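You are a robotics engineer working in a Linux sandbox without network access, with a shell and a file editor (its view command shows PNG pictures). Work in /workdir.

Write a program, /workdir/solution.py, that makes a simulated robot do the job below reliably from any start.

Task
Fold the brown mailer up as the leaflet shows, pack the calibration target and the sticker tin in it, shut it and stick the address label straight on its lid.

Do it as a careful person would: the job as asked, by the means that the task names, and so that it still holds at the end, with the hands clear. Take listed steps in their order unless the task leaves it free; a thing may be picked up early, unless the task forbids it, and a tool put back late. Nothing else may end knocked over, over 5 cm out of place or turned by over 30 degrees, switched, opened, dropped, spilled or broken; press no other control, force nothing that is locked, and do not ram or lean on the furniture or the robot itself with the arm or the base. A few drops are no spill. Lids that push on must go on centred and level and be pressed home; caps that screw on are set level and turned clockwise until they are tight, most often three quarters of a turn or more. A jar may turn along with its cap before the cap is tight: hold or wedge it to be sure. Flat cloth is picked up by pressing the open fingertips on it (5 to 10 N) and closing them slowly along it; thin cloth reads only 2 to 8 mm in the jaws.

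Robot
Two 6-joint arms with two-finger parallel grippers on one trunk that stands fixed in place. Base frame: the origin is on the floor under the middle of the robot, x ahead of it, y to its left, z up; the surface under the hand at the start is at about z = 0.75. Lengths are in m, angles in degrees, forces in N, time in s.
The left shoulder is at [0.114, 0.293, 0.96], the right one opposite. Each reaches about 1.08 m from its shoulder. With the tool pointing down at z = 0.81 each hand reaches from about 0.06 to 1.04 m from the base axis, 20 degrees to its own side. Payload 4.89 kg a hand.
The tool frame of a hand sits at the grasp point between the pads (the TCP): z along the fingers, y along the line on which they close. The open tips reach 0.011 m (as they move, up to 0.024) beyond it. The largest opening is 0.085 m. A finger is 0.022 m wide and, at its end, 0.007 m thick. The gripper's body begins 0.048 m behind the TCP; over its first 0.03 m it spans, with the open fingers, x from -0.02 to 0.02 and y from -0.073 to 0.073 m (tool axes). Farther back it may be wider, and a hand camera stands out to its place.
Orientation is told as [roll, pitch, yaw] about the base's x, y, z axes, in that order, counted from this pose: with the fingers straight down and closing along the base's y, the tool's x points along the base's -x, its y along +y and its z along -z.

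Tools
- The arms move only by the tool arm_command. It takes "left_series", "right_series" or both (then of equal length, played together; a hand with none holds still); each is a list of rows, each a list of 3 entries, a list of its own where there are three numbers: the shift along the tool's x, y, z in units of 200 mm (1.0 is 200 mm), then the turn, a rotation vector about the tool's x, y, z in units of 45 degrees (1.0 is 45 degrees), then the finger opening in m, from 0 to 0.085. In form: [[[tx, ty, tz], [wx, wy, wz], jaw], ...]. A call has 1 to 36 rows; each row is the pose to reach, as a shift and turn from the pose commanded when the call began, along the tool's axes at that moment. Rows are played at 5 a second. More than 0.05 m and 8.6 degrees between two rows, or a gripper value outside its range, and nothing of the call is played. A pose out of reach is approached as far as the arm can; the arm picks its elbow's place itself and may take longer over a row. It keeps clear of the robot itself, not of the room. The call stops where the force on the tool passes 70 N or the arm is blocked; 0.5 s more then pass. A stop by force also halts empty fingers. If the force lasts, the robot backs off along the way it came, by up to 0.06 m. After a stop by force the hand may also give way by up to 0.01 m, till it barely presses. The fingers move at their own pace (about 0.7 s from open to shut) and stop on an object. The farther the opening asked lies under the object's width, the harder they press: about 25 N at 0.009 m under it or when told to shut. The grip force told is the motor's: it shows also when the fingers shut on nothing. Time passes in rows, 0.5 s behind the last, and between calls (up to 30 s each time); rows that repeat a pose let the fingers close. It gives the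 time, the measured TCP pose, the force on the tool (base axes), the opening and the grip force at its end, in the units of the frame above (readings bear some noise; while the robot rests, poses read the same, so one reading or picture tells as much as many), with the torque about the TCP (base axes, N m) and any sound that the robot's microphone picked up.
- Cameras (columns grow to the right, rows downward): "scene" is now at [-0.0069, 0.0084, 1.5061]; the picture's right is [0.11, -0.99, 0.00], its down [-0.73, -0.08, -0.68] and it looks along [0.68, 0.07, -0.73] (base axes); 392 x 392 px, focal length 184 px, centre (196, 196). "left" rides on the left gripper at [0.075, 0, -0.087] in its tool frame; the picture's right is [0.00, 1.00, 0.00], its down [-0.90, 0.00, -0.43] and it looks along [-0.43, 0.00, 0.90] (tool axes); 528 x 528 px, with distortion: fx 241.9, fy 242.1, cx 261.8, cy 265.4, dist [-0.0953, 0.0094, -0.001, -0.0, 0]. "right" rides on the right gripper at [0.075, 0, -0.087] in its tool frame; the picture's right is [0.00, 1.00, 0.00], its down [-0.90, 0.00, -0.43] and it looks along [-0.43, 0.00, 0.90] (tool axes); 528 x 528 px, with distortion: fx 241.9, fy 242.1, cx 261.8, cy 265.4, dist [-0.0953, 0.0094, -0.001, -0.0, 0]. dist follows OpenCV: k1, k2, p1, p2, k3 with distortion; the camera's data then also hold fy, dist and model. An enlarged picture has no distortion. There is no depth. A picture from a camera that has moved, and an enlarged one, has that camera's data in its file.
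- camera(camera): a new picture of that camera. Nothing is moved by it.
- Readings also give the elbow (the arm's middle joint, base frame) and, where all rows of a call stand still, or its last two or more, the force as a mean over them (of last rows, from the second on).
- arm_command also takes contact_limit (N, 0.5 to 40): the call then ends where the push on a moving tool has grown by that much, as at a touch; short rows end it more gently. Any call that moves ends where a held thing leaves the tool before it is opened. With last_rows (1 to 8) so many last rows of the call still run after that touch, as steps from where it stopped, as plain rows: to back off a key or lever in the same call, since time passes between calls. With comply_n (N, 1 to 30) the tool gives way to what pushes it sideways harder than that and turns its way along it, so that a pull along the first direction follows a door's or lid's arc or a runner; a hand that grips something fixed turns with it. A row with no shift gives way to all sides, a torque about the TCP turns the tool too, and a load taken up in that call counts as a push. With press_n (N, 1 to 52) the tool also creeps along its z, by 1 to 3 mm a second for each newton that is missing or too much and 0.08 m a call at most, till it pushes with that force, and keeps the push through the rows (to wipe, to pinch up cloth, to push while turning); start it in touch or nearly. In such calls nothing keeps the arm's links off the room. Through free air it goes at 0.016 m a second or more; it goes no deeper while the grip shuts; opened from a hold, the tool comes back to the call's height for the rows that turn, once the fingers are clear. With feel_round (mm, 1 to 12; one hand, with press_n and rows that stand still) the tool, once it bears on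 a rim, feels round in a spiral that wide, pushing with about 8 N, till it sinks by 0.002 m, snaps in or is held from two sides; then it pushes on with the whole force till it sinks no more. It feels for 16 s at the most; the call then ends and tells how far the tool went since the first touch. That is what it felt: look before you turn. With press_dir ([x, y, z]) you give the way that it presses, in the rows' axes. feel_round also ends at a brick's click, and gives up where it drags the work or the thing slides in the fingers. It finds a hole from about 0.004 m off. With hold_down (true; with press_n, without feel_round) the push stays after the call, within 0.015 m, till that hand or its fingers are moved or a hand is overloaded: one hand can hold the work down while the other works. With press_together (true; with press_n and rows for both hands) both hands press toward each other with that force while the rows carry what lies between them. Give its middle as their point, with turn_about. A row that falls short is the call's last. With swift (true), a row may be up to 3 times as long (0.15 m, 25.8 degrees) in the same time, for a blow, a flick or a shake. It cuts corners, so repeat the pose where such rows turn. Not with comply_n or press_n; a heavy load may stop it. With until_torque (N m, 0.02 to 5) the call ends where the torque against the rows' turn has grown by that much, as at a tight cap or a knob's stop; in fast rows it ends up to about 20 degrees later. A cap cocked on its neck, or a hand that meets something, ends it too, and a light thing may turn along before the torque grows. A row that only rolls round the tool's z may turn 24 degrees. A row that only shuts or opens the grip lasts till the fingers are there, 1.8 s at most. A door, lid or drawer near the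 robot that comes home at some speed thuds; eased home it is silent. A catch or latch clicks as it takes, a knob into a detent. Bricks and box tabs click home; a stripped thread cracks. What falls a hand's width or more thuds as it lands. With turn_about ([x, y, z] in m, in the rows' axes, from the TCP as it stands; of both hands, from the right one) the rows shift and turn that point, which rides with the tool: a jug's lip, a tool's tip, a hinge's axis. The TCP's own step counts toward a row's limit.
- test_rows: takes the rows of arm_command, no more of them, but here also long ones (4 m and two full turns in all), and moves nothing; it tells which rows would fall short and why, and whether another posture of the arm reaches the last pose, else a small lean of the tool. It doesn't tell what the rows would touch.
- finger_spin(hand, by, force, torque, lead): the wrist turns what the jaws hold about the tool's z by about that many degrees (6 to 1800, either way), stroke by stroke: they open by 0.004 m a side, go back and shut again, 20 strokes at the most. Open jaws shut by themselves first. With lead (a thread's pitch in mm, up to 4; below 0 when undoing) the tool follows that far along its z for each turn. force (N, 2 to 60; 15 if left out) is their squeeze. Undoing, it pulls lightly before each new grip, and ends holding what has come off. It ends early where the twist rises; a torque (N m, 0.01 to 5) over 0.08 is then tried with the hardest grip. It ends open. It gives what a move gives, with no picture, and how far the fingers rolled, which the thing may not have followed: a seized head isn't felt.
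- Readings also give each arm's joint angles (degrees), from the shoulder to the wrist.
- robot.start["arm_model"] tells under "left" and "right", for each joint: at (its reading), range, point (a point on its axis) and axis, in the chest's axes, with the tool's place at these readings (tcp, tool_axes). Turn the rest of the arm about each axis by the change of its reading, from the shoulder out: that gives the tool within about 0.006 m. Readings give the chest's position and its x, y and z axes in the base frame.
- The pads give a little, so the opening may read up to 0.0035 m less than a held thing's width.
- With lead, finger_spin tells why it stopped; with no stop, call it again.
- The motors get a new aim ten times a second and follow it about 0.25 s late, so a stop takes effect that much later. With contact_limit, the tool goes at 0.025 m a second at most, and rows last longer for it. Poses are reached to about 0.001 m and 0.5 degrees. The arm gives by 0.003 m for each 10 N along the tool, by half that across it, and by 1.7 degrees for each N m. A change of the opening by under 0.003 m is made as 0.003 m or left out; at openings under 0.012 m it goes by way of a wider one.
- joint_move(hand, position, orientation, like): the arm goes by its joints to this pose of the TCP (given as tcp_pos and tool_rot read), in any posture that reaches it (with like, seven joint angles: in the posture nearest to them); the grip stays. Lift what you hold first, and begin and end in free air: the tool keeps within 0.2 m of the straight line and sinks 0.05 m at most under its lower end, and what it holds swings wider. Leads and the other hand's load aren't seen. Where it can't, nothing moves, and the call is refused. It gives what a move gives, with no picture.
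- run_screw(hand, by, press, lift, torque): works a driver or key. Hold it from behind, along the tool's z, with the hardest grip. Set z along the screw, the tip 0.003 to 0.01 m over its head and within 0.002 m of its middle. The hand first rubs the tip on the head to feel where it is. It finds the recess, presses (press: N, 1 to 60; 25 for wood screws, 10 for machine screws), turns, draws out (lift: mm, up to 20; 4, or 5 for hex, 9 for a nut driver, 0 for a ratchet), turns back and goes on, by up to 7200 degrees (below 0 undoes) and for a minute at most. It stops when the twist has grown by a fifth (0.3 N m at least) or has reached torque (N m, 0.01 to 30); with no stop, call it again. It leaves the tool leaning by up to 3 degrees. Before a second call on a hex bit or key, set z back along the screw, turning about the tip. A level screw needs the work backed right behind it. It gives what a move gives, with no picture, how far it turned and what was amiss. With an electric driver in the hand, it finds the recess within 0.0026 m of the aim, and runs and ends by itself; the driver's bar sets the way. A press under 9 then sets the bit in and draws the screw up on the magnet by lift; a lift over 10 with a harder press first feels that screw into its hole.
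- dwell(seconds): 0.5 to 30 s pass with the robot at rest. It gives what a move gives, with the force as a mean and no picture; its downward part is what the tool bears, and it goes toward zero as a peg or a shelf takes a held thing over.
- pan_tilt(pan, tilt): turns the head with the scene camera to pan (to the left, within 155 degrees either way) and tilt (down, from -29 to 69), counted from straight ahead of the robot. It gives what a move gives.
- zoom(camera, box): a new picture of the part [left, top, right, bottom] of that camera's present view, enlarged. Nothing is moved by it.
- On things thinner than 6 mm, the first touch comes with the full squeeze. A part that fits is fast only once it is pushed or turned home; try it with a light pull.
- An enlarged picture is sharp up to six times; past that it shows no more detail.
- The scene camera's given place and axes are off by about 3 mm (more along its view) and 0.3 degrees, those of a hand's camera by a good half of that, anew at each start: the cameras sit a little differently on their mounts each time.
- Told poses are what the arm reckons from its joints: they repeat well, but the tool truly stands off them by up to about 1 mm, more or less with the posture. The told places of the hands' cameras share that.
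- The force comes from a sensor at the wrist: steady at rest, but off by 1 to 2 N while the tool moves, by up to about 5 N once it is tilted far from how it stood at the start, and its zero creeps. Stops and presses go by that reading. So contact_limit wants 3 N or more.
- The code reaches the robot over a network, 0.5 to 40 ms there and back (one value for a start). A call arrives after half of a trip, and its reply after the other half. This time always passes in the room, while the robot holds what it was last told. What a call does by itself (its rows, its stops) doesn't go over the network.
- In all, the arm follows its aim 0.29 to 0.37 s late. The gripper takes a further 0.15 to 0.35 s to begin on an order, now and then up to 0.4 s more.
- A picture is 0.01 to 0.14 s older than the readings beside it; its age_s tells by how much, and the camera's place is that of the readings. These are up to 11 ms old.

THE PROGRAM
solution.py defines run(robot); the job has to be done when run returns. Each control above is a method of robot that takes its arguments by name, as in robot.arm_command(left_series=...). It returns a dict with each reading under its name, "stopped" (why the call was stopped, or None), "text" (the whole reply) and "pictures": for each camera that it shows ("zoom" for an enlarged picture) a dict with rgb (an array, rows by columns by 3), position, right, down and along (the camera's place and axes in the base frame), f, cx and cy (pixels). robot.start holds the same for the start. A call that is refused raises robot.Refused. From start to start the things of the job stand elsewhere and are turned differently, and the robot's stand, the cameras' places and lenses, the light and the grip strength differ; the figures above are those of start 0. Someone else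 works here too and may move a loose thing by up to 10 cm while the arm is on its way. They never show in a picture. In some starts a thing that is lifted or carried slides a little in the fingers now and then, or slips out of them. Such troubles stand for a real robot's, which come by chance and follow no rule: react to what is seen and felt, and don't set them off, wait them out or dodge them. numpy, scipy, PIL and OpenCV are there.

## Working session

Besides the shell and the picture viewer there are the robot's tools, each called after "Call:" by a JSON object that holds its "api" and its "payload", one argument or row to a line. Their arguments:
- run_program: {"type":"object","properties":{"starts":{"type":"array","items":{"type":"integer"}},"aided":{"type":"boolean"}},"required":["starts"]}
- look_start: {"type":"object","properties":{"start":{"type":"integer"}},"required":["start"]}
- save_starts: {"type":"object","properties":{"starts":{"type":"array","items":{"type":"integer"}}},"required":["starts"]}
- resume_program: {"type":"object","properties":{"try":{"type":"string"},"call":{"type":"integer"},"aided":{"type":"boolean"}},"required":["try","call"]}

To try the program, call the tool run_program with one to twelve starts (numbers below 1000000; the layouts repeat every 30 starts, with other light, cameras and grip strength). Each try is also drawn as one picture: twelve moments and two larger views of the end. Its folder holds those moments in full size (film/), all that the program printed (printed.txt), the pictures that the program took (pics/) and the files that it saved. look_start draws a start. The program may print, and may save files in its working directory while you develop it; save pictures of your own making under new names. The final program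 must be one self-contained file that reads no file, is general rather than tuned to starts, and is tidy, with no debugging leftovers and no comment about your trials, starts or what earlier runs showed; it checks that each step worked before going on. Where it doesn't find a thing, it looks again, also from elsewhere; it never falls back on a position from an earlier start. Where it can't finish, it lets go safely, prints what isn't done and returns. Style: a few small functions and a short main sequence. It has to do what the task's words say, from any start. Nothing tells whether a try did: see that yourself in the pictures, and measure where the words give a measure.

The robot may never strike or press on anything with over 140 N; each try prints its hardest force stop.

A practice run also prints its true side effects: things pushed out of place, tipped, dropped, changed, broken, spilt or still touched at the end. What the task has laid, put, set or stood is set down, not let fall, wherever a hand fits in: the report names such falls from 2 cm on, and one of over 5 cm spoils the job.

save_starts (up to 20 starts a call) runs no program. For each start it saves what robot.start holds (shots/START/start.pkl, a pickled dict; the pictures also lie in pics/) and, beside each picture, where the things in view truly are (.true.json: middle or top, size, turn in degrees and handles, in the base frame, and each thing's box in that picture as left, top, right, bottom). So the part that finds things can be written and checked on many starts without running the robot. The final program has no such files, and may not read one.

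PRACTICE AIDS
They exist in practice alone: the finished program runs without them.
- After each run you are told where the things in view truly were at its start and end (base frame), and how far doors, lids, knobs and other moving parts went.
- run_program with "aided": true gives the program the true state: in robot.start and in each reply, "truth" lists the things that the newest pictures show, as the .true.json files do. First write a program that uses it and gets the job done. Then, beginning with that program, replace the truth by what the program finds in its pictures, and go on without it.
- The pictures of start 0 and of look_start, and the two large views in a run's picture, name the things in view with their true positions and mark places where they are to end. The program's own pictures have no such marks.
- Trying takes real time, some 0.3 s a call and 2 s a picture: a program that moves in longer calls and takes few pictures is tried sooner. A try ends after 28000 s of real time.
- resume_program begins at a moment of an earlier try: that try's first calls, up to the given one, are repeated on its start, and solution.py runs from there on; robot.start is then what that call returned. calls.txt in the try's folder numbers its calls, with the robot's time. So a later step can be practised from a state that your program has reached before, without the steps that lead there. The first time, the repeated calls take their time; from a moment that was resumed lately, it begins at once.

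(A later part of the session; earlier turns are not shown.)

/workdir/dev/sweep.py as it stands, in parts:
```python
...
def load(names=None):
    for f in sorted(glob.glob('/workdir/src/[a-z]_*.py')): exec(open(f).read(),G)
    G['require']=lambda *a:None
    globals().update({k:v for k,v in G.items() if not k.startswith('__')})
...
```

```bash
cd /workdir && cat src/f_pack.py src/g_shut.py src/h_label.py src/z_main.py
```

```text
# ---------------------------------------------------------------- packing

Item = namedtuple('Item', 'name length width height cue slot')
TARGET = Item('calibration target', 80, 52, 16, ink_cue, -31)
TIN = Item('sticker tin', 70, 46, 17, tin_cue, 38)
GRIP = lean(0, -12)


def settle_checker(views, g, top):
    """The pattern looks much the same when turned or shifted by whole squares; take the placing that fits all of it."""
    centres, signs = zip(*[((u + 4, v + 4, top), 1 if dark else -1) for u, v, dark in SQUARES])
    images = [(view, -np.log(view.rgb[..., 1] + 0.05)) for view in views]
    placings = [g.moved(u, v, yaw) for u in range(-24, 25, 4) for v in range(-24, 25, 4) for yaw in range(0, 360, 90)]
    return max(placings,
               key=lambda p: sum(sample(image, view.pixel(p.point(centres))) @ signs for view, image in images))


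def sight_item(views, item, floor, near, reach, least=0.5):
    """The item's frame, with u along its long side, if it lies within reach of this place."""
    top = floor + item.height
    solids = checker_shape(top) if item is TARGET else cuboid(item.length - 1, item.width - 1, floor + 1, top - 1)
    seen = locate(views, item.cue, solids, near, reach, range(0, 180, 6), 4, (5, 4, 3))
    if item is TARGET:
        seen = refine(views, item.cue, lambda _: solids, settle_checker(views, seen.frame, top), reaches=(3, 3))
    return seen.frame if seen.support > least else None


def floor_under(place, bench):
    return 8 if clearance(place.origin + W, obstacles(bench)[:1]) < 0 else 0


def find_item(arms, item, places, bench):
    for place in places:
        arms.move('left', overhead(place, 200, 70))
        found = sight_item(arms.look('left'), item, floor_under(place, bench), place, 130)
        if found:
            return found
    raise Failed(f'the {item.name} is not in sight')


def holds(arms, item):
    return abs(arms.pose('left').jaw - item.width) < 4 and arms.state['left_grip_force'] > 5


def pick(arms, item, place, bench):
    """Look again from close by, then take the item by its long sides; return whether it is held."""
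    def at(w, gap):
        g = Frame(place.x, place.y, wrap(place.yaw, 180) - 90)
        return g.pose((0, 0, floor + w), GRIP, item.width)._replace(jaw=item.width + gap)

    floor = floor_under(place, bench)
    arms.move('left', at(120, 20), at(55, 20))
    place = sight_item(arms.look('left'), item, floor, place, 16)
    if not place:
        return False
    arms.move('left', at(32, 20))
    if not arms.move('left', at(5, 20), step=5, contact_limit=8):
        arms.move('left', *[at(5, -10)] * 3)
    arms.move('left', at(30, -10 if holds(arms, item) else 20))
    return holds(arms, item)


def put(arms, item, mailer):
    """Carry the held item low, see how it lies in the fingers and set it down; tilted, for the knuckles' sake."""
    def at(g, w, tilt=14):
        return g.pose((0, 0, w), turn(V, -tilt * np.sign(item.slot)) @ GRIP, item.width)._replace(jaw=item.width - 10)

    f, beside = mailer.frame, mailer.frame.moved(-160, -25)
    arms.move('left', at(beside.moved(-60), 45, 0), at(beside, 45, 0))
    seen = sight_item(arms.look('left'), item, 40, beside, 24, least=0.35) or beside
    mailer.find(['right'])
    require(holds(arms, item), f'the {item.name} has left the fingers')
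    require(apart(f, mailer.frame) < 8, 'the mailer is not where it was')
    slot = mailer.frame.moved(item.slot, 5 - beside.local(seen.origin)[1])
    arms.move('left', at(beside, 90, 0), at(slot, 90), at(slot, 80))
    require(not arms.move('left', at(slot, 28), step=5, contact_limit=6), f'the {item.name} has met something')
    arms.move('left', at(slot, 4), step=3, contact_limit=3)
    down = arms.aim['left']._replace(jaw=item.width + 6)
    arms.move('left', down, down, down, shifted(down, 20 * W), at(slot, 115)._replace(jaw=down.jaw))


def tip_back(arms, f, hand):
    """The hand on the front wall tips the mailer, so that what lies in it slides out of the tuck flap's way."""
    holder, pivot = OTHER[hand], f.point((0, 53, 0))
    p, R, jaw = arms.aim[holder]
    tips = [turn(f.R @ U, -angle) for angle in (*range(5, 36, 5), *[35] * 5, *range(30, -1, -5))]
    arms.move(holder, *[Pose(pivot + tip @ (p - pivot), tip @ R, jaw) for tip in tips])


def sight_inside(item, mailer):
    """The item's middle in the mailer's frame, if it lies in there."""
    mailer.find()
    seen = sight_item(mailer.views, item, 3, mailer.frame, 56)
    place = seen and mailer.frame.local(seen.origin)
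    return place if seen and abs(place[0]) < 70 and abs(place[1]) < 40 else None


def pack(arms, item, mailer, bench):
    places = [bench.board, mailer.station.moved(-210, -25),
              *[bench.board.moved(u, v) for u in (-90, 90) for v in (-90, 90)]]
    for _ in range(10):
        inside = None if holds(arms, item) else sight_inside(item, mailer)
        if inside is not None and inside[1] - item.length / 2 > -42:
            return
        mailer.place()
        if inside is not None:
            arms.attempt(hold_front_wall, mailer.frame, mailer.station, 'left', tip_back)
        elif holds(arms, item) or pick(arms, item, find_item(arms, item, places, bench), bench):
            arms.attempt(put, item, mailer)
    raise Failed(f'the {item.name} does not get into the mailer')


# ---------------------------------------------------------------- shutting the lid

# The folds of the lid and of the tuck flap along which the flap's tip passes just inside the front wall.
CLOSING = ((2, 60), (5, 75), (10, 87), (18, 94), (26, 99), (34, 105), (42, 111), (49, 117), (54, 120), (58, 121),
           (62, 120), (66, 115), (69, 109))


def fold_wing(arms, f, hand):
    """One hand holds the lid's top while the other overbends a wing."""
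    s, holder = SIDE[hand], OTHER[hand]

    def pinch(back, jaw):
        return f.pose((-s * (45 + back * sin(25)), 51.5, 145 + back * cos(25)), lean(-s * 25, 0, -s * U), jaw)

    def at(angle):
        return flap_push(f, lean(s * (48 - 36 * ramp(angle, 40, 110)), -25), s, 1, (76.8 * s, 51.5, 118), angle)

    R = lean(s * 48, -25)
    arms.go({holder: [pinch(90, 50)], hand: [f.pose((s * 175, 0, 150), R), f.pose((s * 170, 85, 125), R)]})
    arms.move(holder, pinch(0, 50), *[pinch(0, 0)] * 3, step=25)
    require(arms.pinches_card(holder), 'the lid is not in the fingers')
    arms.move(hand, *map(at, [*range(-25, 160, 10), 163, 170]))
    arms.wait(3)
    arms.move(hand, *map(at, (150, 130, 110, 90, 70)), f.pose((s * 150, -10, 170), lean(s * 30, -15)))
    arms.move(holder, *[pinch(0, 45)] * 2, pinch(90, 45))


def tuck_axes(lid, tuck):
    """The tuck flap's crease, its direction and the way it is pushed in, at these folds."""
    angle = lid + tuck
    return (np.array([0, 51.5 - 99.8 * sin(lid), 59.5 + 99.8 * cos(lid)]),
            W * cos(angle) - V * sin(angle), -V * cos(angle) - W * sin(angle))


def backstop(f, v=53.5, w=42):
    R = lean(-55, 38)
    return f.pose(against((0, v, w), -V, R), R)


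def crease_tuck(arms, f):
    """The left hand stands behind the mailer, where it stays, while the right one bends the tuck flap."""
    def grip(tuck, jaw=0, back=0):
        crease, along, _ = tuck_axes(0, tuck)
        z = -along * cos(30) - U * sin(30)
        return f.pose(crease + 15 * U + 22 * along - z * back, pointing(z, U), jaw)

    arms.go({'right': [grip(0, 50, 70)],
             'left': [f.pose((-170, 40, 170), lean(-30, 10)), f.pose((-120, 100, 110), lean(-50, 25)),
                      backstop(f, 75, 50)]})
    arms.go({'right': [grip(0, 50), *[grip(0)] * 3], 'left': [backstop(f)]}, step=25)
    require(arms.pinches_card('right'), 'the tuck flap is not in the fingers')
    arms.move('right', *map(grip, range(7, 85, 7)))
    arms.wait(4)
    require(arms.pinches_card('right'), 'the tuck flap has left the fingers')
    arms.move('right', grip(75), grip(65), *[grip(60, 30)] * 2, grip(60, 30, 50))


def close_lid(arms, f):
    """One finger on the tuck flap and one on the lid steer the flap in behind the front wall."""
    jaw = 40

    def straddle(lid, tuck, rise=0):
        crease, along, push = tuck_axes(lid, tuck)
        finger = 28 * along - 1.5 * push
        tilt = max(0, lid - np.degrees(np.arccos((1.5 - finger @ (V * cos(lid) + W * sin(lid))) / jaw)))
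        return f.pose(crease + finger + (V * cos(tilt) + W * sin(tilt)) * jaw / 2 + W * rise, lean(0, -tilt, U), jaw)

    def press(lid):
        finger = np.array([0, 51.5, 59.5]) + 80 * (W * cos(lid) - V * sin(lid)) + 1.5 * (V * cos(lid) + W * sin(lid))
        return f.pose(finger - (V * cos(12) + W * sin(12)) * jaw / 2, lean(0, -12, U), jaw)

    crease_tuck(arms, f)
    arms.move('right', f.pose((30, -20, 235), lean(20, -35, U), jaw), straddle(0, 42, 30), straddle(0, 42))
    arms.move('right', *[straddle(lid, tuck) for lid, tuck in CLOSING], step=10)
    arms.move('right', *map(press, (71, 74, 77, 80, 83, 86, 88, 90)))
    arms.move('right', press(96), step=2, contact_limit=10)
    arms.wait(4)
    arms.move('right', press(80), press(60), step=10)
    arms.move('left', backstop(f, 80, 50), f.pose((-150, 100, 130), lean(-40, 20)))


def press_lid(arms, f, u, v, force):
    """Press on the lid here with the left fingertips; return the height at which they meet it."""
    R = lean(camera=-U)
    arms.move('left', f.pose((u, v, 110), R), f.pose((u, v, 76), R))
    arms.move('left', f.pose((u, v, 50), R), step=2, contact_limit=force)
    height = f.local(arms.tip('left'))[2]
    arms.move('left', f.pose((u, v, 76), R))
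    return height


def shut(arms, mailer):
    for hand in ('right', 'left'):
        mailer.fold({f'{hand} wing': 92}, fold_wing, hand)
    mailer.fold({'lid': 91, 'tuck': 90}, close_lid)
    require(press_lid(arms, mailer.frame, 0, -35, 10) < 63, 'the lid does not go home')
    arms.move('left', overhead(mailer.frame, 240, aside=-150))


# ---------------------------------------------------------------- the label

LABEL_TILT, LID_TOP, LABEL_PLACE = 33, 59.5, 21


def label_shape(w, tilt=0):
    """The label with its far edge at this height and its near edge raised."""
    flat = cuboid(70, 44, 0, 0)[0] - 22 * V
    return [flat @ turn(U, -tilt).T + (0, 22, w)]


def label_grip(g, w, jaw=0, tilt=LABEL_TILT, back=0):
    """Fingertips over and under the near edge of a label placed as in label_shape; askew, to spare the elbow."""
    slope = turn(U, -LABEL_TILT)
    near_edge = (0, 22, w) + 44 * (W * sin(tilt) - V * cos(tilt))
    return g.pose(near_edge + slope @ V * (12 - back), slope @ turn(W, -30) @ pointing(V, U), jaw)


def sight_label(views, near, w, tilt=0):
    seen = locate(views, white_cue, label_shape(w, tilt), near, 30, near.yaw + np.arange(-21, 22, 3), 3)
    return seen.frame if seen.support > 0.55 else None


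def find_label(arms, feeder):
    for height in (260, 340):
        arms.move('right', overhead(feeder, height, 24))
        feeder = find_feeder(arms.look('right'), feeder, 130) or feeder
        arms.move('right', feeder.pose((0, -90, 170), lean(0, -20), 24))
        label = sight_label(arms.look('right'), feeder.moved(0, -61), 75.4)
        if label:
            return label
    raise Failed('the label is not in sight')


def holds_label(arms):
    return 0.1 < arms.pose('right').jaw < 1.5


def take_label(arms, g):
    """Pinch the label's overhanging edge and peel it off the feeder; return whether it is in the fingers."""
    arms.move('right', label_grip(g, 150, 24, 9, 10))
    if arms.move('right', label_grip(g, 75.4, 24, 9, 30), label_grip(g, 75.4, 24, 9), step=10, contact_limit=10):
        return False
    arms.move('right', *[label_grip(g, 75.4, 12, 11)] * 3, *[label_grip(g, 75.4, 0, 16)] * 4)
    arms.move('right', *[label_grip(g, 75.4, 0, tilt) for tilt in range(19, 33, 3)], label_grip(g, 85), step=2)
    arms.move('right', label_grip(g, 115), step=5)
    return holds_label(arms)


def lid_touch(f, u, v, w, R):
    return f.pose(against((u, v, w), -W, R), R)


def lay_label(arms, mailer):
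    """Line the held label up over the lid, lay its far edge on and pin it there while the fingers let go."""
    mailer.find(['left'])
    f = mailer.frame
    R, g = lean(-12, 25, -U), f.moved(LABEL_PLACE, -3)
    arms.go({'left': [f.pose((-50, 30, 200), lean(-40, 0)), lid_touch(f, 0, 60, 130, R)],
             'right': [label_grip(g.moved(80, 10), 115), label_grip(g, 110), label_grip(g, 72)]})
    views = arms.look('left')
    require(holds_label(arms), 'the label has left the fingers')
    require(apart(sight_mailer(views, f, mailer.folds).frame, f) < 8, 'the mailer is not where it was')
    seen = sight_label(views, g.moved(0, 3), 72, LABEL_TILT) or g.moved(0, 3)
    g = f.moved(LABEL_PLACE, 0, g.yaw - seen.yaw).moved(*seen.local(g.origin)[:2])
    arms.move('right', label_grip(g, 70), label_grip(g, 57), step=3)
    arms.move('left', lid_touch(f, LABEL_PLACE, 25, 85, R), lid_touch(f, LABEL_PLACE, 17, 66, R))
    arms.move('left', lid_touch(f, LABEL_PLACE, 17, 50, R), step=2, contact_limit=6)
    slack = shifted(arms.aim['right'], g.R @ (0, 4 * sin(LABEL_TILT), 4 * cos(LABEL_TILT)), 14)
    arms.go({'right': [slack] * 9, 'left': [arms.aim['left']] * 3 + [lid_touch(f, LABEL_PLACE, 17, 54, R)]}, step=2)
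    arms.move('right', shifted(slack, g.R @ (0, -30, 6)), step=4)
    arms.move('right', shifted(slack, g.R @ (50, -30, 70)), overhead(f, 240, aside=220))
    arms.move('left', lid_touch(f, LABEL_PLACE, 17, 80, R))


def press_label(arms, f):
    w, R = press_lid(arms, f, LABEL_PLACE, 0, 6) - 2, lean(camera=-U)
    arms.move('left', *[f.pose((LABEL_PLACE + u, v, w + rise), R)
                        for u in (0, -24, 24) for v in (15, 0, -15) for rise in (8, 8, 0, 0, 8)],
              f.pose((0, 0, 130), R))


def transfer_label(arms, mailer, feeder):
    held = holds_label(arms) or take_label(arms, find_label(arms, feeder))
    return held and arms.attempt(lay_label, mailer) and not holds_label(arms)


def stick_label(arms, mailer, bench):
    require(any(transfer_label(arms, mailer, bench.feeder) for _ in range(6)), 'the label does not get onto the lid')
    press_label(arms, mailer.frame)
    mailer.find()
    label = sight_label(arms.look(*SIDE), mailer.frame.moved(LABEL_PLACE), LID_TOP)
    require(label and abs(wrap(label.yaw - mailer.frame.yaw)) < 5, 'the label does not lie straight on the lid')


# ---------------------------------------------------------------- the job

def let_go(arms):
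    """Set down whatever is held and lift the hands away."""
    for hand in SIDE:
        arms.resync(hand)
        jaw = arms.pose(hand).jaw
        if jaw > 30 and arms.state[f'{hand}_grip_force'] > 5:
            arms.move(hand, shifted(arms.aim[hand], (TABLE - arms.tip(hand)) * W), step=5, contact_limit=4)
        loose = arms.aim[hand]._replace(jaw=min(jaw + 12, 85))
        arms.move(hand, loose, loose, loose, shifted(loose, W * max(TABLE + 200 - loose.p[2], 0)))


def run(robot):
    arms = Arms(robot)
    to_do = ['fold the mailer', 'pack the calibration target', 'pack the sticker tin', 'shut the lid',
             'stick the label on']
    try:
        bench, blank = survey(arms)
        mailer = Mailer(arms, bench, blank)
        fold_tray(arms, mailer)
        to_do.pop(0)
        pack(arms, TARGET, mailer, bench)
        to_do.pop(0)
        pack(arms, TIN, mailer, bench)
        to_do.pop(0)
        shut(arms, mailer)
        to_do.pop(0)
        stick_label(arms, mailer, bench)
        print('The mailer is folded, packed, shut and labelled.')
    except (Failed, robot.Refused) as trouble:
        print(f'Stopped because {trouble}. Not done: {", ".join(to_do)}.')
        with suppress(Failed, robot.Refused):
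            let_go(arms)
```

```bash
cd /workdir && cat dev/sw29.py dev/sw_slide.py dev/sweep.py dev/side_probe.py dev/mk.sh dev/hook.py
```

```text
import sys; sys.path.insert(0,"/workdir/dev")
import sweep
from sweep import *
d=dict(edge=591,board=(842,414,64),feeder=(796,-241,-69),mailer=(783,161,153))
b=Bench(Frame(d['edge'],0,-90),Frame(*d['board']),Frame(*d['feeder'])); st=choose_station(b); f=Frame(*d['mailer'])
way=plan_slide(f,st,b); print('station',st.x,st.y,len(way)); print(np.array([(w.x,w.y,w.yaw) for w in way[::4]]).round())
for cage in [(a,c) for a in (-1,1) for c in (-1,1)]:
    print(cage,cage_span(way,cage,b),[cage_pose(f,h,cage,8,0).p.round() for h in SIDE])
    for k in range(0,len(way),4):
        a=Dry(d['edge'],b.feeder,b.board)
        a.go({h:[overhead(f,240,aside=s*150)] for h,s in SIDE.items()}); a.worst={}
        P={h:cage_pose(way[k],h,cage,8,0) for h in SIDE}
        if P['left'].p[1]-P['right'].p[1]<-120: continue
        a.go({h:[cage_pose(way[k],h,cage,8,130),P[h]] for h in SIDE})
        W_=[P[h].p-242*P[h].R[:,2] for h in SIDE]
        print('   ',k,'dy %.0f'%(P['left'].p[1]-P['right'].p[1]),'stretch',[round(np.hypot(w[0]-60,w[1]-y)) for w,y in zip(W_,(420,-420))],{k:(round(v),i) for k,(v,i) in a.worst.items() if k in('reach','arms','joint','board','feeder')})
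import sys; sys.path.insert(0,"/workdir/dev")
import sweep
from sweep import *
from multiprocessing import Pool
def one(s):
    d=LAY[s]; b=Bench(Frame(d['edge'],0,-90),Frame(*d['board']),Frame(*d['feeder'])); st=choose_station(b); f=Frame(*d['mailer'])
    way=plan_slide(f,st,b); sw=wrap(st.yaw-f.yaw); out=f'{s} swing {sw:.0f} move {f.local(st.origin)[:2].round()} n={len(way)}'
    for cage in [(a,c) for a in (-1,1) for c in (-1,1)]:
        span,stretch=cage_span(way,cage,b)
        if span<3: continue
        a=Dry(d['edge'],b.feeder,b.board)
        over=Frame(min(f.moved(0,50).x,700),f.moved(0,50).y,-90)
        a.go({h:[over.pose((k*115,0,300),lean(camera=k*U))] for h,k in SIDE.items()}); a.go({h:[overhead(f,240,aside=k*150)] for h,k in SIDE.items()}); a.worst={}
        a.go({h:[cage_pose(f,h,cage,8,130),cage_pose(f,h,cage,8,70)] for h in SIDE}); e=slide_blank(a,way[:span],cage); a.go({h:[overhead(e,240,aside=k*150)] for h,k in SIDE.items()}); a.mark('')
        out+=f'\n      {cage} {"MATCH" if cage[1]*sw<0 else "anti "} span {span} stretch {-stretch:.0f} {a.out}'
    return out
if __name__=='__main__':
    for o in Pool().imap(one,[int(a) for a in sys.argv[1:]] or range(20)): print(o,flush=True)
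"""offline replay of src steps"""
import sys,pickle,glob,numpy as np
sys.path.insert(0,'/workdir/dev')
import geo, fake as FK
G={}
def load(names=None):
    for f in sorted(glob.glob('/workdir/src/[a-z]_*.py')): exec(open(f).read(),G)
    G['require']=lambda *a:None
    globals().update({k:v for k,v in G.items() if not k.startswith('__')})
load()
LAY=pickle.load(open('/workdir/dev/layouts.pkl','rb'))
def m(p): return (p.p/1000,p.R,p.jaw/1000)
def rect_gap(P,f,l,w,h):
    q=np.abs(f.local(P)-[0,0,h/2])-[l/2,w/2,h/2]; return (np.linalg.norm(np.maximum(q,0),axis=1)+np.minimum(q.max(1),0))
_HP={}
def hand_pts(pose):
    j=int(round(pose.jaw/5)*5)
    if j not in _HP: _HP[j]=np.vstack([geo.box_pts(c,R,h,.012) for n,c,R,h in geo.hand_boxes(j/1000)])*1000
    return _HP[j]@pose.R.T+pose.p
RAD={'fore':68,'w1':60,'w2':55,'w3':45}
class Dry(Arms):
    lim={'reach':-.5,'joint':3,'body':10,'arms':30,'hands':7,'table':12,'feeder':10,'board':4,'mailer':4}
    def __init__(s,edge=490,feeder=None,board=None,start=4):
        st=pickle.load(open(f'/workdir/shots/{start}/start.pkl','rb'))
        s.q={h:np.array(st[h+'_joint angles'])[geo.IDX] for h in SIDE}; s.aim={h:Pose(FK.fk(h,s.q[h])[0]*1000,FK.fk(h,s.q[h])[1],85) for h in SIDE}
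        s.edge,s.feeder,s.board=edge,feeder,board; s.worst={}; s.out=[]; s.time=0; s.clicked={'left','right'}; s.trail=[]; s.low=[]; s.box=None; s.hits={}
    def keep(s,k,v,info=''):
        if k not in s.worst or v<s.worst[k][0]: s.worst[k]=(v,info)
    def pose(s,h): return s.aim[h]
    def force(s,h): return np.zeros(3)
    def wait(s,t): s.time+=t
    def look(s,*h): s.time+=.8; return []
    def play(s,rows,**o):
        n=len(next(iter(rows.values()))); s.time+=.5+.2*n
        for i in range(n):
            for h,path in rows.items():
                po=s.aim[h]=path[i]
                if i%2 and i<n-1 and not getattr(s,'fine',0): continue
                q,e,_=geo.ik(h,po.p/1000,po.R,s.q[h]); s.keep('reach',-e*1000,h[0])
                if e<.002: s.q[h]=q
                v,k=FK.margins(h,q); s.keep('joint',v,h[0]+str(k)); C=geo.capsules(h,q); s.keep('body',FK.body_gap(C)*1000,h[0])
                s.keep('table',FK.table_link_gap(C,s.edge/1000)*1000,h[0]); P=hand_pts(po); s.low.append(P[P[:,2]<TABLE+90])
                far=P[(P-po.p)@po.R[:,2]<-10]; qq=np.c_[s.edge-far[:,0],far[:,2]-TABLE]; s.keep('table',(np.linalg.norm(np.maximum(qq,0),axis=1)+np.minimum(qq.max(1),0)).min()+6,h[0]+' hand')
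                if s.feeder:
                    s.keep('feeder',min(rect_gap(P,s.feeder,120,118,75).min(),rect_gap(P,s.feeder.moved(0,-61),70,44,1).min() if 0 else 999),h[0])
                    if getattr(s,'label_there',True): s.keep('feeder',rect_gap(P-[0,0,75],s.feeder.moved(0,-61),70,44,1).min(),h[0]+' label')
                    for nm,a,b,r in C:
                        if nm in RAD: s.keep('feeder',rect_gap(np.linspace(a,b,8)*1000,s.feeder.moved(0,-12),120,142,75).min()-RAD[nm],h[0]+nm)
                if s.board: s.keep('board',min(rect_gap(P,s.board,150,190,8).min(),rect_gap(P,s.board,100,150,25).min()),h[0])
                if s.box:
                    f,folds=s.box; M=getattr(s,'_M',None)
                    if M is None or M[0] is not s.box: M=s._M=(s.box,{nm:panel_pts(nm,f,folds) for nm in PANELS})
                    for (part,pan),d in geo.clear(m(po),M[1],.004).items():
                        if not part.startswith(('pad','tongue')): s.hits[h[0]+':'+part+'/'+pan]=min(s.hits.get(h[0]+':'+part+'/'+pan,9),d*1000)
            if i%3==0 or i==n-1:
                g=geo.arm_gap(s.q['left'],s.q['right']); s.keep('arms',g[0]*1000,g[1]+'/'+g[2])
                if np.linalg.norm(s.aim['left'].p-s.aim['right'].p)<220 and (i%6==0 or i==n-1): s.keep('hands',1000*geo.hand_gap(*[m(s.aim[h]) for h in SIDE]))
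        return n,False
    def mark(s,tag):
        bad=' '.join(f'{k}={v:.0f}({i})' for k,(v,i) in s.worst.items() if v<s.lim[k])+''.join(f' {k}={v:.0f}' for k,v in s.hits.items())
        if bad: s.out.append(f'{tag}: {bad}')
        s.worst={}; s.hits={}
_PP={}
def panel_pts(nm,f,folds):
    so=dict(zip(PANELS,mailer_shape(folds)))[nm]; k=len(so)//2; mid=(so[:k]+so[k:])/2
    if nm not in _PP:
        flat=PANELS[nm][3][:k,:2]; P=[p for a,b in zip(flat,np.roll(flat,-1,0)) for p in np.linspace(a,b,int(np.linalg.norm(b-a)/3)+2)]
        lo,hi=flat.min(0),flat.max(0); P+=[(u,v) for u in np.arange(lo[0],hi[0],5) for v in np.arange(lo[1],hi[1],5) if cv2.pointPolygonTest(flat.astype(np.float32),(float(u),float(v)),False)>0]
        _PP[nm]=np.c_[np.array(P),np.ones(len(P))]@np.linalg.pinv(np.c_[flat,np.ones(k)])
    return f.point(_PP[nm]@mid)/1000

def _run(robot):
    arms = Arms(robot)
    station = Frame(512.3, 60, -90)
    log('left pose', arms.pose('left').p, 'planned', wall_pinch(station, 'left', 25, 0).p)
    arms.aim['left'] = arms.aim['left']._replace(jaw=0); arms.aim['right'] = arms.aim['right']._replace(jaw=0)
    for step in (right_back_wall, raise_side_wall, lock_side_wall):
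        step(arms, station, 'right')
    arms.look('right')
#!/bin/bash
# mk.sh [final | "STOP_AT list" "REPLAY tuple"]
cd /workdir; cat src/[a-z]_*.py > solution.py
[ "$1" = final ] && exit
cat dev/hook.py >> solution.py; echo "STOP_AT = ${1:-[]}; REPLAY = ${2:-None}" >> solution.py
python3 -m pyflakes solution.py 2>/dev/null | grep -v "_P\b"; python3 -m py_compile solution.py


# ================= dev hooks
import pickle as _pk, time as _tm, traceback as _tb
_LOG = []
def log(*a):
    _LOG.append(' '.join(str(x) for x in a))
    if _P.echo: print(_LOG[-1])
    else: open('log.txt', 'w').write('\n'.join(_LOG) + '\n')
def _pack(r):
    r = dict(r)
    if r.get('pictures'): r['pictures'] = {k: {**p, 'rgb': cv2.imencode('.png', np.ascontiguousarray(p['rgb']))[1]} for k, p in r['pictures'].items()}
    return r
def _unpack(r):
    r = dict(r)
    if r.get('pictures'): r['pictures'] = {k: {**p, 'rgb': cv2.imdecode(p['rgb'], 1)} for k, p in r['pictures'].items()}
    return r
class _Stop(BaseException): pass
class _Proxy:
    def __init__(s, robot, old=None, upto=0):
        s.r, s.n, s.old, s.upto, s.truth, s.t = robot, 0, old, upto, {}, 0
        s.echo = False; s.Refused = robot.Refused if robot else ZeroDivisionError
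        s.rec = [old[0] if old else ('start', {}, _pack(robot.start))]; s.start = _unpack(s.rec[0][2]); s.see(s.start)
    def see(s, r):
        T = r.get('truth') or []; T = T if isinstance(T, list) else T['things']
        s.truth.update({t['name']: t for t in T}); s.t = r.get('time_s', s.t)
    def __getattr__(s, name):
        def call(**kw):
            s.n += 1
            if s.n <= s.upto:
                if s.old[s.n][0] != name: log('!! replay mismatch', s.n, name, s.old[s.n][0]); raise _Stop
                s.rec.append(s.old[s.n]); r = _unpack(s.old[s.n][2])
            else:
                if not s.r: raise _Stop
                try: r = getattr(s.r, name)(**kw)
                except s.Refused as e: log(f'#{s.n} REFUSED', e); raise
                s.rec.append((name, kw, _pack(r)))
            s.see(r)
            heard = [l for l in r['text'].split('\n') if 'heard' in l or 'out of reach' in l]
            big = [f'{h[0]}F{np.round(r[h + "_wrist_force"])}' for h in SIDE if h + '_wrist_force' in r and np.linalg.norm(r[h + '_wrist_force']) > 36 and name != 'camera']
            if r.get('stopped') or heard or big: log(f'   #{s.n}', str(r.get('stopped') or '')[:70], *[h[:60] for h in heard], *big)
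            return r
        return call
_NAMES = {'front wall': 'front', 'back wall': 'back', 'lid': 'lid', 'tuck flap': 'tuck', **{f'{h} {a}': f'{h[0].upper()}{b}' for h in SIDE for a, b in (('outer wall', 'out'), ('wall top', 'top'), ('inner wall', 'in'), ('front ear', 'fe'), ('back ear', 'be'), ('lid wing', 'wing'))}}
def _tf(name):
    t = _P.truth.get(name); return t and Frame(t['centre'][0] * 1000, t['centre'][1] * 1000, t['yaw'])
def _err(f, name, per=360):
    g = _tf(name)
    if not f: return 'None'
    return '(%.1f,%.1f,%.1f)' % (f.x, f.y, f.yaw) + (' err(%.1f,%.1f,%.1f)' % (*g.local(f.origin)[:2], wrap(f.yaw - g.yaw, per)) + (' tilt%d' % _P.truth[name]['tilt'] if _P.truth[name]['tilt'] else '') if g else '')
def _folds(): return ' '.join(f"{_NAMES.get(n[13:], n[13:])}{t['now']:.0f}" for n, t in _P.truth.items() if abs(t.get('now', 0)) > 1.5)
def _wrap(name, before=None, after=None):
    fn = globals().get(name)
    if not fn: return
    def w(*a, **k):
        if before: before(*a, **k)
        r = fn(*a, **k)
        if after: after(r, *a, **k)
        return r
    globals()[name] = w
def _step(name):
    def before(*a, **k):
        tag = name + ''.join(' ' + (x if isinstance(x, str) else x.name) for x in a if isinstance(x, (str, Item)))
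        log(f'#{_P.n} {_P.t:.0f}s {tag}')
        if tag in STOP_AT: raise _Stop
    _wrap(name, before)
for _n in ('survey slide_to_station slide_blank raise_front_wall crease_back_wall raise_back_wall fold_ears right_back_wall raise_side_wall lock_side_wall '
           'hold_front_wall tip_back pack pick put shut fold_wing crease_tuck close_lid stick_label take_label lay_label press_label let_go').split(): _step(_n)
_wrap('sight_mailer', after=lambda r, *a, **k: log(f'   #{_P.n} mailer', _err(r.frame, 'brown mailer'), 'sup %.2f' % r.support, *[f'{n}={v:.0f}' for n, v in r.folds.items() if v != round(v)], '|', _folds()))
_wrap('sight_item', after=lambda r, v, item, *a, **k: log(f'   #{_P.n}', item.name, _err(r, item.name, 180), 'sup %.2f' % _SUP[0]))
_wrap('sight_label', after=lambda r, *a, **k: log(f'   #{_P.n} label', _err(r, 'address label'), 'sup %.2f' % _SUP[0]))
_wrap('find_feeder', after=lambda r, *a, **k: log(f'   #{_P.n} feeder', _err(r, 'label feeder'), 'sup %.2f' % _SUP[0]))
_wrap('survey', after=lambda r, arms: log('   edge %.1f %.1f' % (r[0].edge.x, r[0].edge.yaw), 'board', _err(r[0].board, 'kitting board', 180), 'blank', _err(r[1], 'brown mailer'), *[np.round(m, 2) for m in arms.mounts.values()]))
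_wrap('sight_inside', after=lambda r, *a: log(f'   #{_P.n} inside', r if r is None else np.round(r[:2], 1)))
_wrap('press_lid', after=lambda r, *a: log(f'   #{_P.n} lid height {r:.1f}'))
_SUP = [0]
_wrap('refine', after=lambda r, *a, **k: _SUP.__setitem__(0, r.support))
_wrap('best_of', after=lambda r, *a, **k: _SUP.__setitem__(0, r.support))
_run = run
def run(robot, replay=None, echo=False):
    global _P
    replay = replay or REPLAY
    old = _pk.load(open(f'/workdir/runs/{replay[0]}/rec.pkl', 'rb')) if replay else None
    _P = _Proxy(robot, old, min(replay[1], len(old) - 1) if replay else 0); _P.echo = echo; t0 = _tm.time()
    def say(*a): log('PRINT', *a)
    globals()['print'] = print if echo else say
    try: _run(_P)
    except _Stop: log('dev stop')
    except Exception: log(_tb.format_exc())
    log(f'end #{_P.n} {_P.t:.0f}s real {_tm.time() - t0:.0f}s cpu {_tm.process_time():.0f}s |', _folds())
    if robot: _pk.dump(_P.rec, open('rec.pkl', 'wb'))
```

```bash
cd /workdir && cat dev/lt.py | head -40; ls shots | tr '\n' ' '; python3 -c "
import pickle
L=pickle.load(open('dev/layouts.pkl','rb'))
for k,v in (L.items() if isinstance(L,dict) else enumerate(L)): print(k,v)
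"; cat dev/sw_all.py; ls runs/063_start29
```

```text
import sys; sys.path.insert(0,'/workdir/dev')
from rp import *
run,a,b=sys.argv[1],int(sys.argv[2]),int(sys.argv[3])
for n in range(a,b+1):
    if n>=len(rec(run)): break
    name,kw,r=rec(run)[n]
    if name in('camera',): continue
    A=arms_at(run,n); g=tf(run,n); T=truth(run,n); L=T['address label']
    print(n,name[:3],*[f'{h[0].upper()}{g.local(A.tip(h))} F{A.force(h)@g.R} j{A.pose(h).jaw:.1f}' for h in SIDE],(r['stopped'] or '')[:20], g.local(np.array(L['centre'])*1000), L['tilt'], round(wrap(L['yaw']-g.yaw),1))
0 1 10 11 12 13 14 15 16 17 18 19 2 3 30 31 32 33 34 35 36 37 38 39 4 40 41 42 43 44 45 46 47 48 49 5 6 7 8 9 0 {'edge': 490, 'mailer': (668.0, 173.0, -119.0), 'label': (674.0, -185.0, -76.0), 'feeder': (np.float64(733.1880393028358), np.float64(-170.24276436842027), -76.0), 'board': (772.0, 468.0, -107.0), 'target': (735.0, 479.0, -102.0), 'tin': (818.0, 454.0, -114.0)}
1 {'edge': 440, 'mailer': (668.0, 19.0, 0.0), 'label': (548.0, -218.0, -100.0), 'feeder': (np.float64(608.0732729337446), np.float64(-228.59253883768275), -100.0), 'board': (567.0, 443.0, 76.0), 'target': (604.0, 434.0, 81.0), 'tin': (520.0, 454.0, 69.0)}
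2 {'edge': 540, 'mailer': (719.0, -59.0, -121.0), 'label': (692.0, -360.0, -60.0), 'feeder': (np.float64(744.8275496308507), np.float64(-329.5), -60.0), 'board': (734.0, 245.0, 174.0), 'target': (738.0, 283.0, 179.0), 'tin': (729.0, 198.0, 167.0)}
3 {'edge': 490, 'mailer': (606.0, 56.0, -73.0), 'label': (618.0, -344.0, -100.0), 'feeder': (np.float64(678.0732729337446), np.float64(-354.59253883768275), -100.0), 'board': (713.0, 375.0, -146.0), 'target': (691.0, 407.0, -141.0), 'tin': (740.0, 336.0, -153.0)}
4 {'edge': 490, 'mailer': (635.0, 80.0, -104.0), 'label': (649.0, -209.0, -128.0), 'feeder': (np.float64(697.06865597001), np.float64(-246.55534999486514), -128.0), 'board': (738.0, 448.0, -73.0), 'target': (701.0, 436.0, -68.0), 'tin': (783.0, 462.0, -80.0)}
5 {'edge': 540, 'mailer': (658.0, 45.0, -155.0), 'label': (727.0, -349.0, -113.0), 'feeder': (np.float64(783.1507960605989), np.float64(-372.8345988378457), -113.0), 'board': (791.0, 306.0, -99.0), 'target': (754.0, 312.0, -94.0), 'tin': (838.0, 298.0, -106.0)}
6 {'edge': 440, 'mailer': (564.0, -32.0, -101.0), 'label': (617.0, -351.0, -106.0), 'feeder': (np.float64(675.6369634522374), np.float64(-367.81387870483695), -106.0), 'board': (617.0, 362.0, -80.0), 'target': (579.0, 355.0, -75.0), 'tin': (664.0, 370.0, -87.0)}
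7 {'edge': 490, 'mailer': (701.0, 184.0, -173.0), 'label': (655.0, -248.0, -107.0), 'feeder': (np.float64(713.3345901137452), np.float64(-265.83467398808693), -107.0), 'board': (799.0, 487.0, -43.0), 'target': (773.0, 460.0, -38.0), 'tin': (832.0, 523.0, -50.0)}
8 {'edge': 490, 'mailer': (626.0, -17.0, -66.0), 'label': (673.0, -343.0, -98.0), 'feeder': (np.float64(733.4063521932358), np.float64(-351.48955915856396), -98.0), 'board': (718.0, 361.0, 117.0), 'target': (752.0, 378.0, 122.0), 'tin': (675.0, 340.0, 110.0)}
9 {'edge': 440, 'mailer': (556.0, 105.0, -85.0), 'label': (606.0, -260.0, -113.0), 'feeder': (np.float64(662.1507960605989), np.float64(-283.8345988378457), -113.0), 'board': (665.0, 460.0, -37.0), 'target': (642.0, 429.0, -32.0), 'tin': (693.0, 498.0, -44.0)}
10 {'edge': 590, 'mailer': (723.0, -86.0, -124.0), 'label': (690.0, -391.0, -63.0), 'feeder': (np.float64(744.3513979754904), np.float64(-363.3065795158876), -63.0), 'board': (709.0, 281.0, 115.0), 'target': (744.0, 297.0, 120.0), 'tin': (666.0, 261.0, 108.0)}
11 {'edge': 390, 'mailer': (554.0, 1.0, -53.0), 'label': (486.0, -265.0, -80.0), 'feeder': (np.float64(546.0732729337446), np.float64(-254.40746116231725), -80.0), 'board': (581.0, 422.0, -104.0), 'target': (544.0, 431.0, -99.0), 'tin': (628.0, 410.0, -111.0)}
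12 {'edge': 440, 'mailer': (640.0, 171.0, -131.0), 'label': (533.0, -278.0, -70.0), 'feeder': (np.float64(590.3212498679404), np.float64(-257.1367712571342), -70.0), 'board': (597.0, 499.0, 104.0), 'target': (634.0, 509.0, 109.0), 'tin': (551.0, 488.0, 97.0)}
13 {'edge': 440, 'mailer': (609.0, 66.0, -160.0), 'label': (517.0, -327.0, -103.0), 'feeder': (np.float64(576.4365739518994), np.float64(-340.72201431497575), -103.0), 'board': (727.0, 409.0, 177.0), 'target': (730.0, 447.0, -178.0), 'tin': (725.0, 361.0, 170.0)}
14 {'edge': 540, 'mailer': (686.0, 135.0, 45.0), 'label': (624.0, -158.0, -102.0), 'feeder': (np.float64(683.6670036447622), np.float64(-170.68261313988333), -102.0), 'board': (np.float64(795.5368770840399), np.float64(460.1366446144554), np.float64(-0.1965890362239902)), 'target': (798.0, 499.0, -175.0), 'tin': (798.0, 413.0, 173.0)}
15 {'edge': 540, 'mailer': (694.0, -27.0, -117.0), 'label': (616.0, -354.0, -91.0), 'feeder': (np.float64(676.9907094045399), np.float64(-355.0645967926743), -91.0), 'board': (723.0, 316.0, 93.0), 'target': (761.0, 318.0, 98.0), 'tin': (675.0, 314.0, 86.0)}
16 {'edge': 490, 'mailer': (708.0, -11.0, 177.0), 'label': (582.0, -338.0, -90.0), 'feeder': (np.float64(643.0), np.float64(-338.0), -90.0), 'board': (666.0, 379.0, 30.0), 'target': (685.0, 346.0, 35.0), 'tin': (642.0, 421.0, 23.0)}
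17 {'edge': 490, 'mailer': (626.0, 21.0, -65.0), 'label': (613.0, -326.0, -82.0), 'feeder': (np.float64(673.4063521932358), np.float64(-317.510440841436), -82.0), 'board': (775.0, 372.0, 138.0), 'target': (800.0, 400.0, 143.0), 'tin': (743.0, 336.0, 131.0)}
18 {'edge': 540, 'mailer': (744.0, 84.0, -59.0), 'label': (687.0, -222.0, -76.0), 'feeder': (np.float64(746.1880393028358), np.float64(-207.24276436842027), -76.0), 'board': (696.0, 395.0, -113.0), 'target': (661.0, 410.0, -108.0), 'tin': (740.0, 377.0, -120.0)}
19 {'edge': 490, 'mailer': (670.0, 88.0, -61.0), 'label': (652.0, -252.0, -118.0), 'feeder': (np.float64(705.8598031643945), np.float64(-280.6377653299393), -118.0), 'board': (771.0, 400.0, 81.0), 'target': (809.0, 395.0, 86.0), 'tin': (724.0, 408.0, 74.0)}
import sys; sys.path.insert(0,"/workdir/dev")
import sweep
from sweep import *
from multiprocessing import Pool
G=sweep.G
def one(s):
    d=LAY[s]; b=Bench(Frame(d['edge'],0,-90),Frame(*d['board']),Frame(*d['feeder'])); f=choose_station(b)
    a=Dry(d['edge'],b.feeder,b.board); a.clicked=set(); a.pinches_card=lambda h:True; G["holds_label"]=lambda a:not getattr(a,"label_there",True); a.state={'left_grip_force':20}; a.tip=lambda h:a.aim[h].p+a.aim[h].R[:,2]*24
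    G['sight_mailer']=lambda v,near,folds,*k:Sighting(near,folds,1); G['misfit']=lambda *k:0; 
    cf=ORIG['covered_floor']
    G['sight_item']=lambda v,item,floor,near,reach,**k:Frame(*d['target' if item is TARGET else 'tin']) if floor==8 else near
    G['holds']=lambda a,item:a.aim['left'].jaw==item.width-10; G['find_feeder']=lambda v,near,r:near; G['sight_label']=lambda v,near,*k:near
    def hook(n):
        fn=ORIG[n]
        def w(*k,**kw):
            if n=='take_label': a.label_there=False
            a.mark('before '+n)
            try: r=fn(*k,**kw)
            except ValueError:
                if n!='covered_floor': raise
                r=1e5
            if n=="lock_side_wall": a.clicked.add(k[2])
            if n=='take_label': r=True
            a.mark(n+''.join(' '+x for x in k if isinstance(x,str))); return r
        G[n]=w
    for n in ORIG: hook(n)
    a.go({h:[overhead(f,240,aside=SIDE[h]*135)] for h in SIDE}); a.worst={}; a.low=[]
    M=Mailer(a,b,f); G["fold_tray"](a,M); low=f.local(np.vstack(a.low))
    pickle.dump(low,open(f'/tmp/low{s}.pkl','wb'))
    G['pack'](a,TARGET,M,b); G['pack'](a,TIN,M,b)
    G['shut'](M); G['stick_label'](a,M,b)
    return f'{s} edge {d["edge"]} y={f.y:.0f} t={a.time:.0f} '+'; '.join(o for o in a.out)
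ORIG={n:G[n] for n in 'raise_front_wall crease_back_wall raise_back_wall hold_front_wall fold_ears right_back_wall raise_side_wall lock_side_wall find_item pick put covered_floor fold_wing crease_tuck close_lid find_label take_label lay_label press_label'.split()}
if __name__=='__main__':
    for o in Pool().imap(one,[int(a) for a in sys.argv[1:]] or range(20)): print(o,flush=True)
calls.txt
film
film.png
pics
printed.txt
solution.py
```

Call:
{"api": "save_starts", "payload": {
  "starts": [20,21,22,23,24,25,26,27,28,29]
}}

```text
shots/20: start.pkl, pics/000_scene.true.json, pics/000_right.true.json, pics/000_left.true.json
shots/21: start.pkl, pics/000_scene.true.json, pics/000_right.true.json, pics/000_left.true.json
shots/22: start.pkl, pics/000_scene.true.json, pics/000_right.true.json, pics/000_left.true.json
shots/23: start.pkl, pics/000_scene.true.json, pics/000_right.true.json, pics/000_left.true.json
shots/24: start.pkl, pics/000_scene.true.json, pics/000_right.true.json, pics/000_left.true.json
shots/25: start.pkl, pics/000_scene.true.json, pics/000_right.true.json, pics/000_left.true.json
shots/26: start.pkl, pics/000_scene.true.json, pics/000_right.true.json, pics/000_left.true.json
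shots/27: start.pkl, pics/000_scene.true.json, pics/000_right.true.json, pics/000_left.true.json
shots/28: start.pkl, pics/000_scene.true.json, pics/000_right.true.json, pics/000_left.true.json
shots/29: start.pkl, pics/000_scene.true.json, pics/000_right.true.json, pics/000_left.true.json
```

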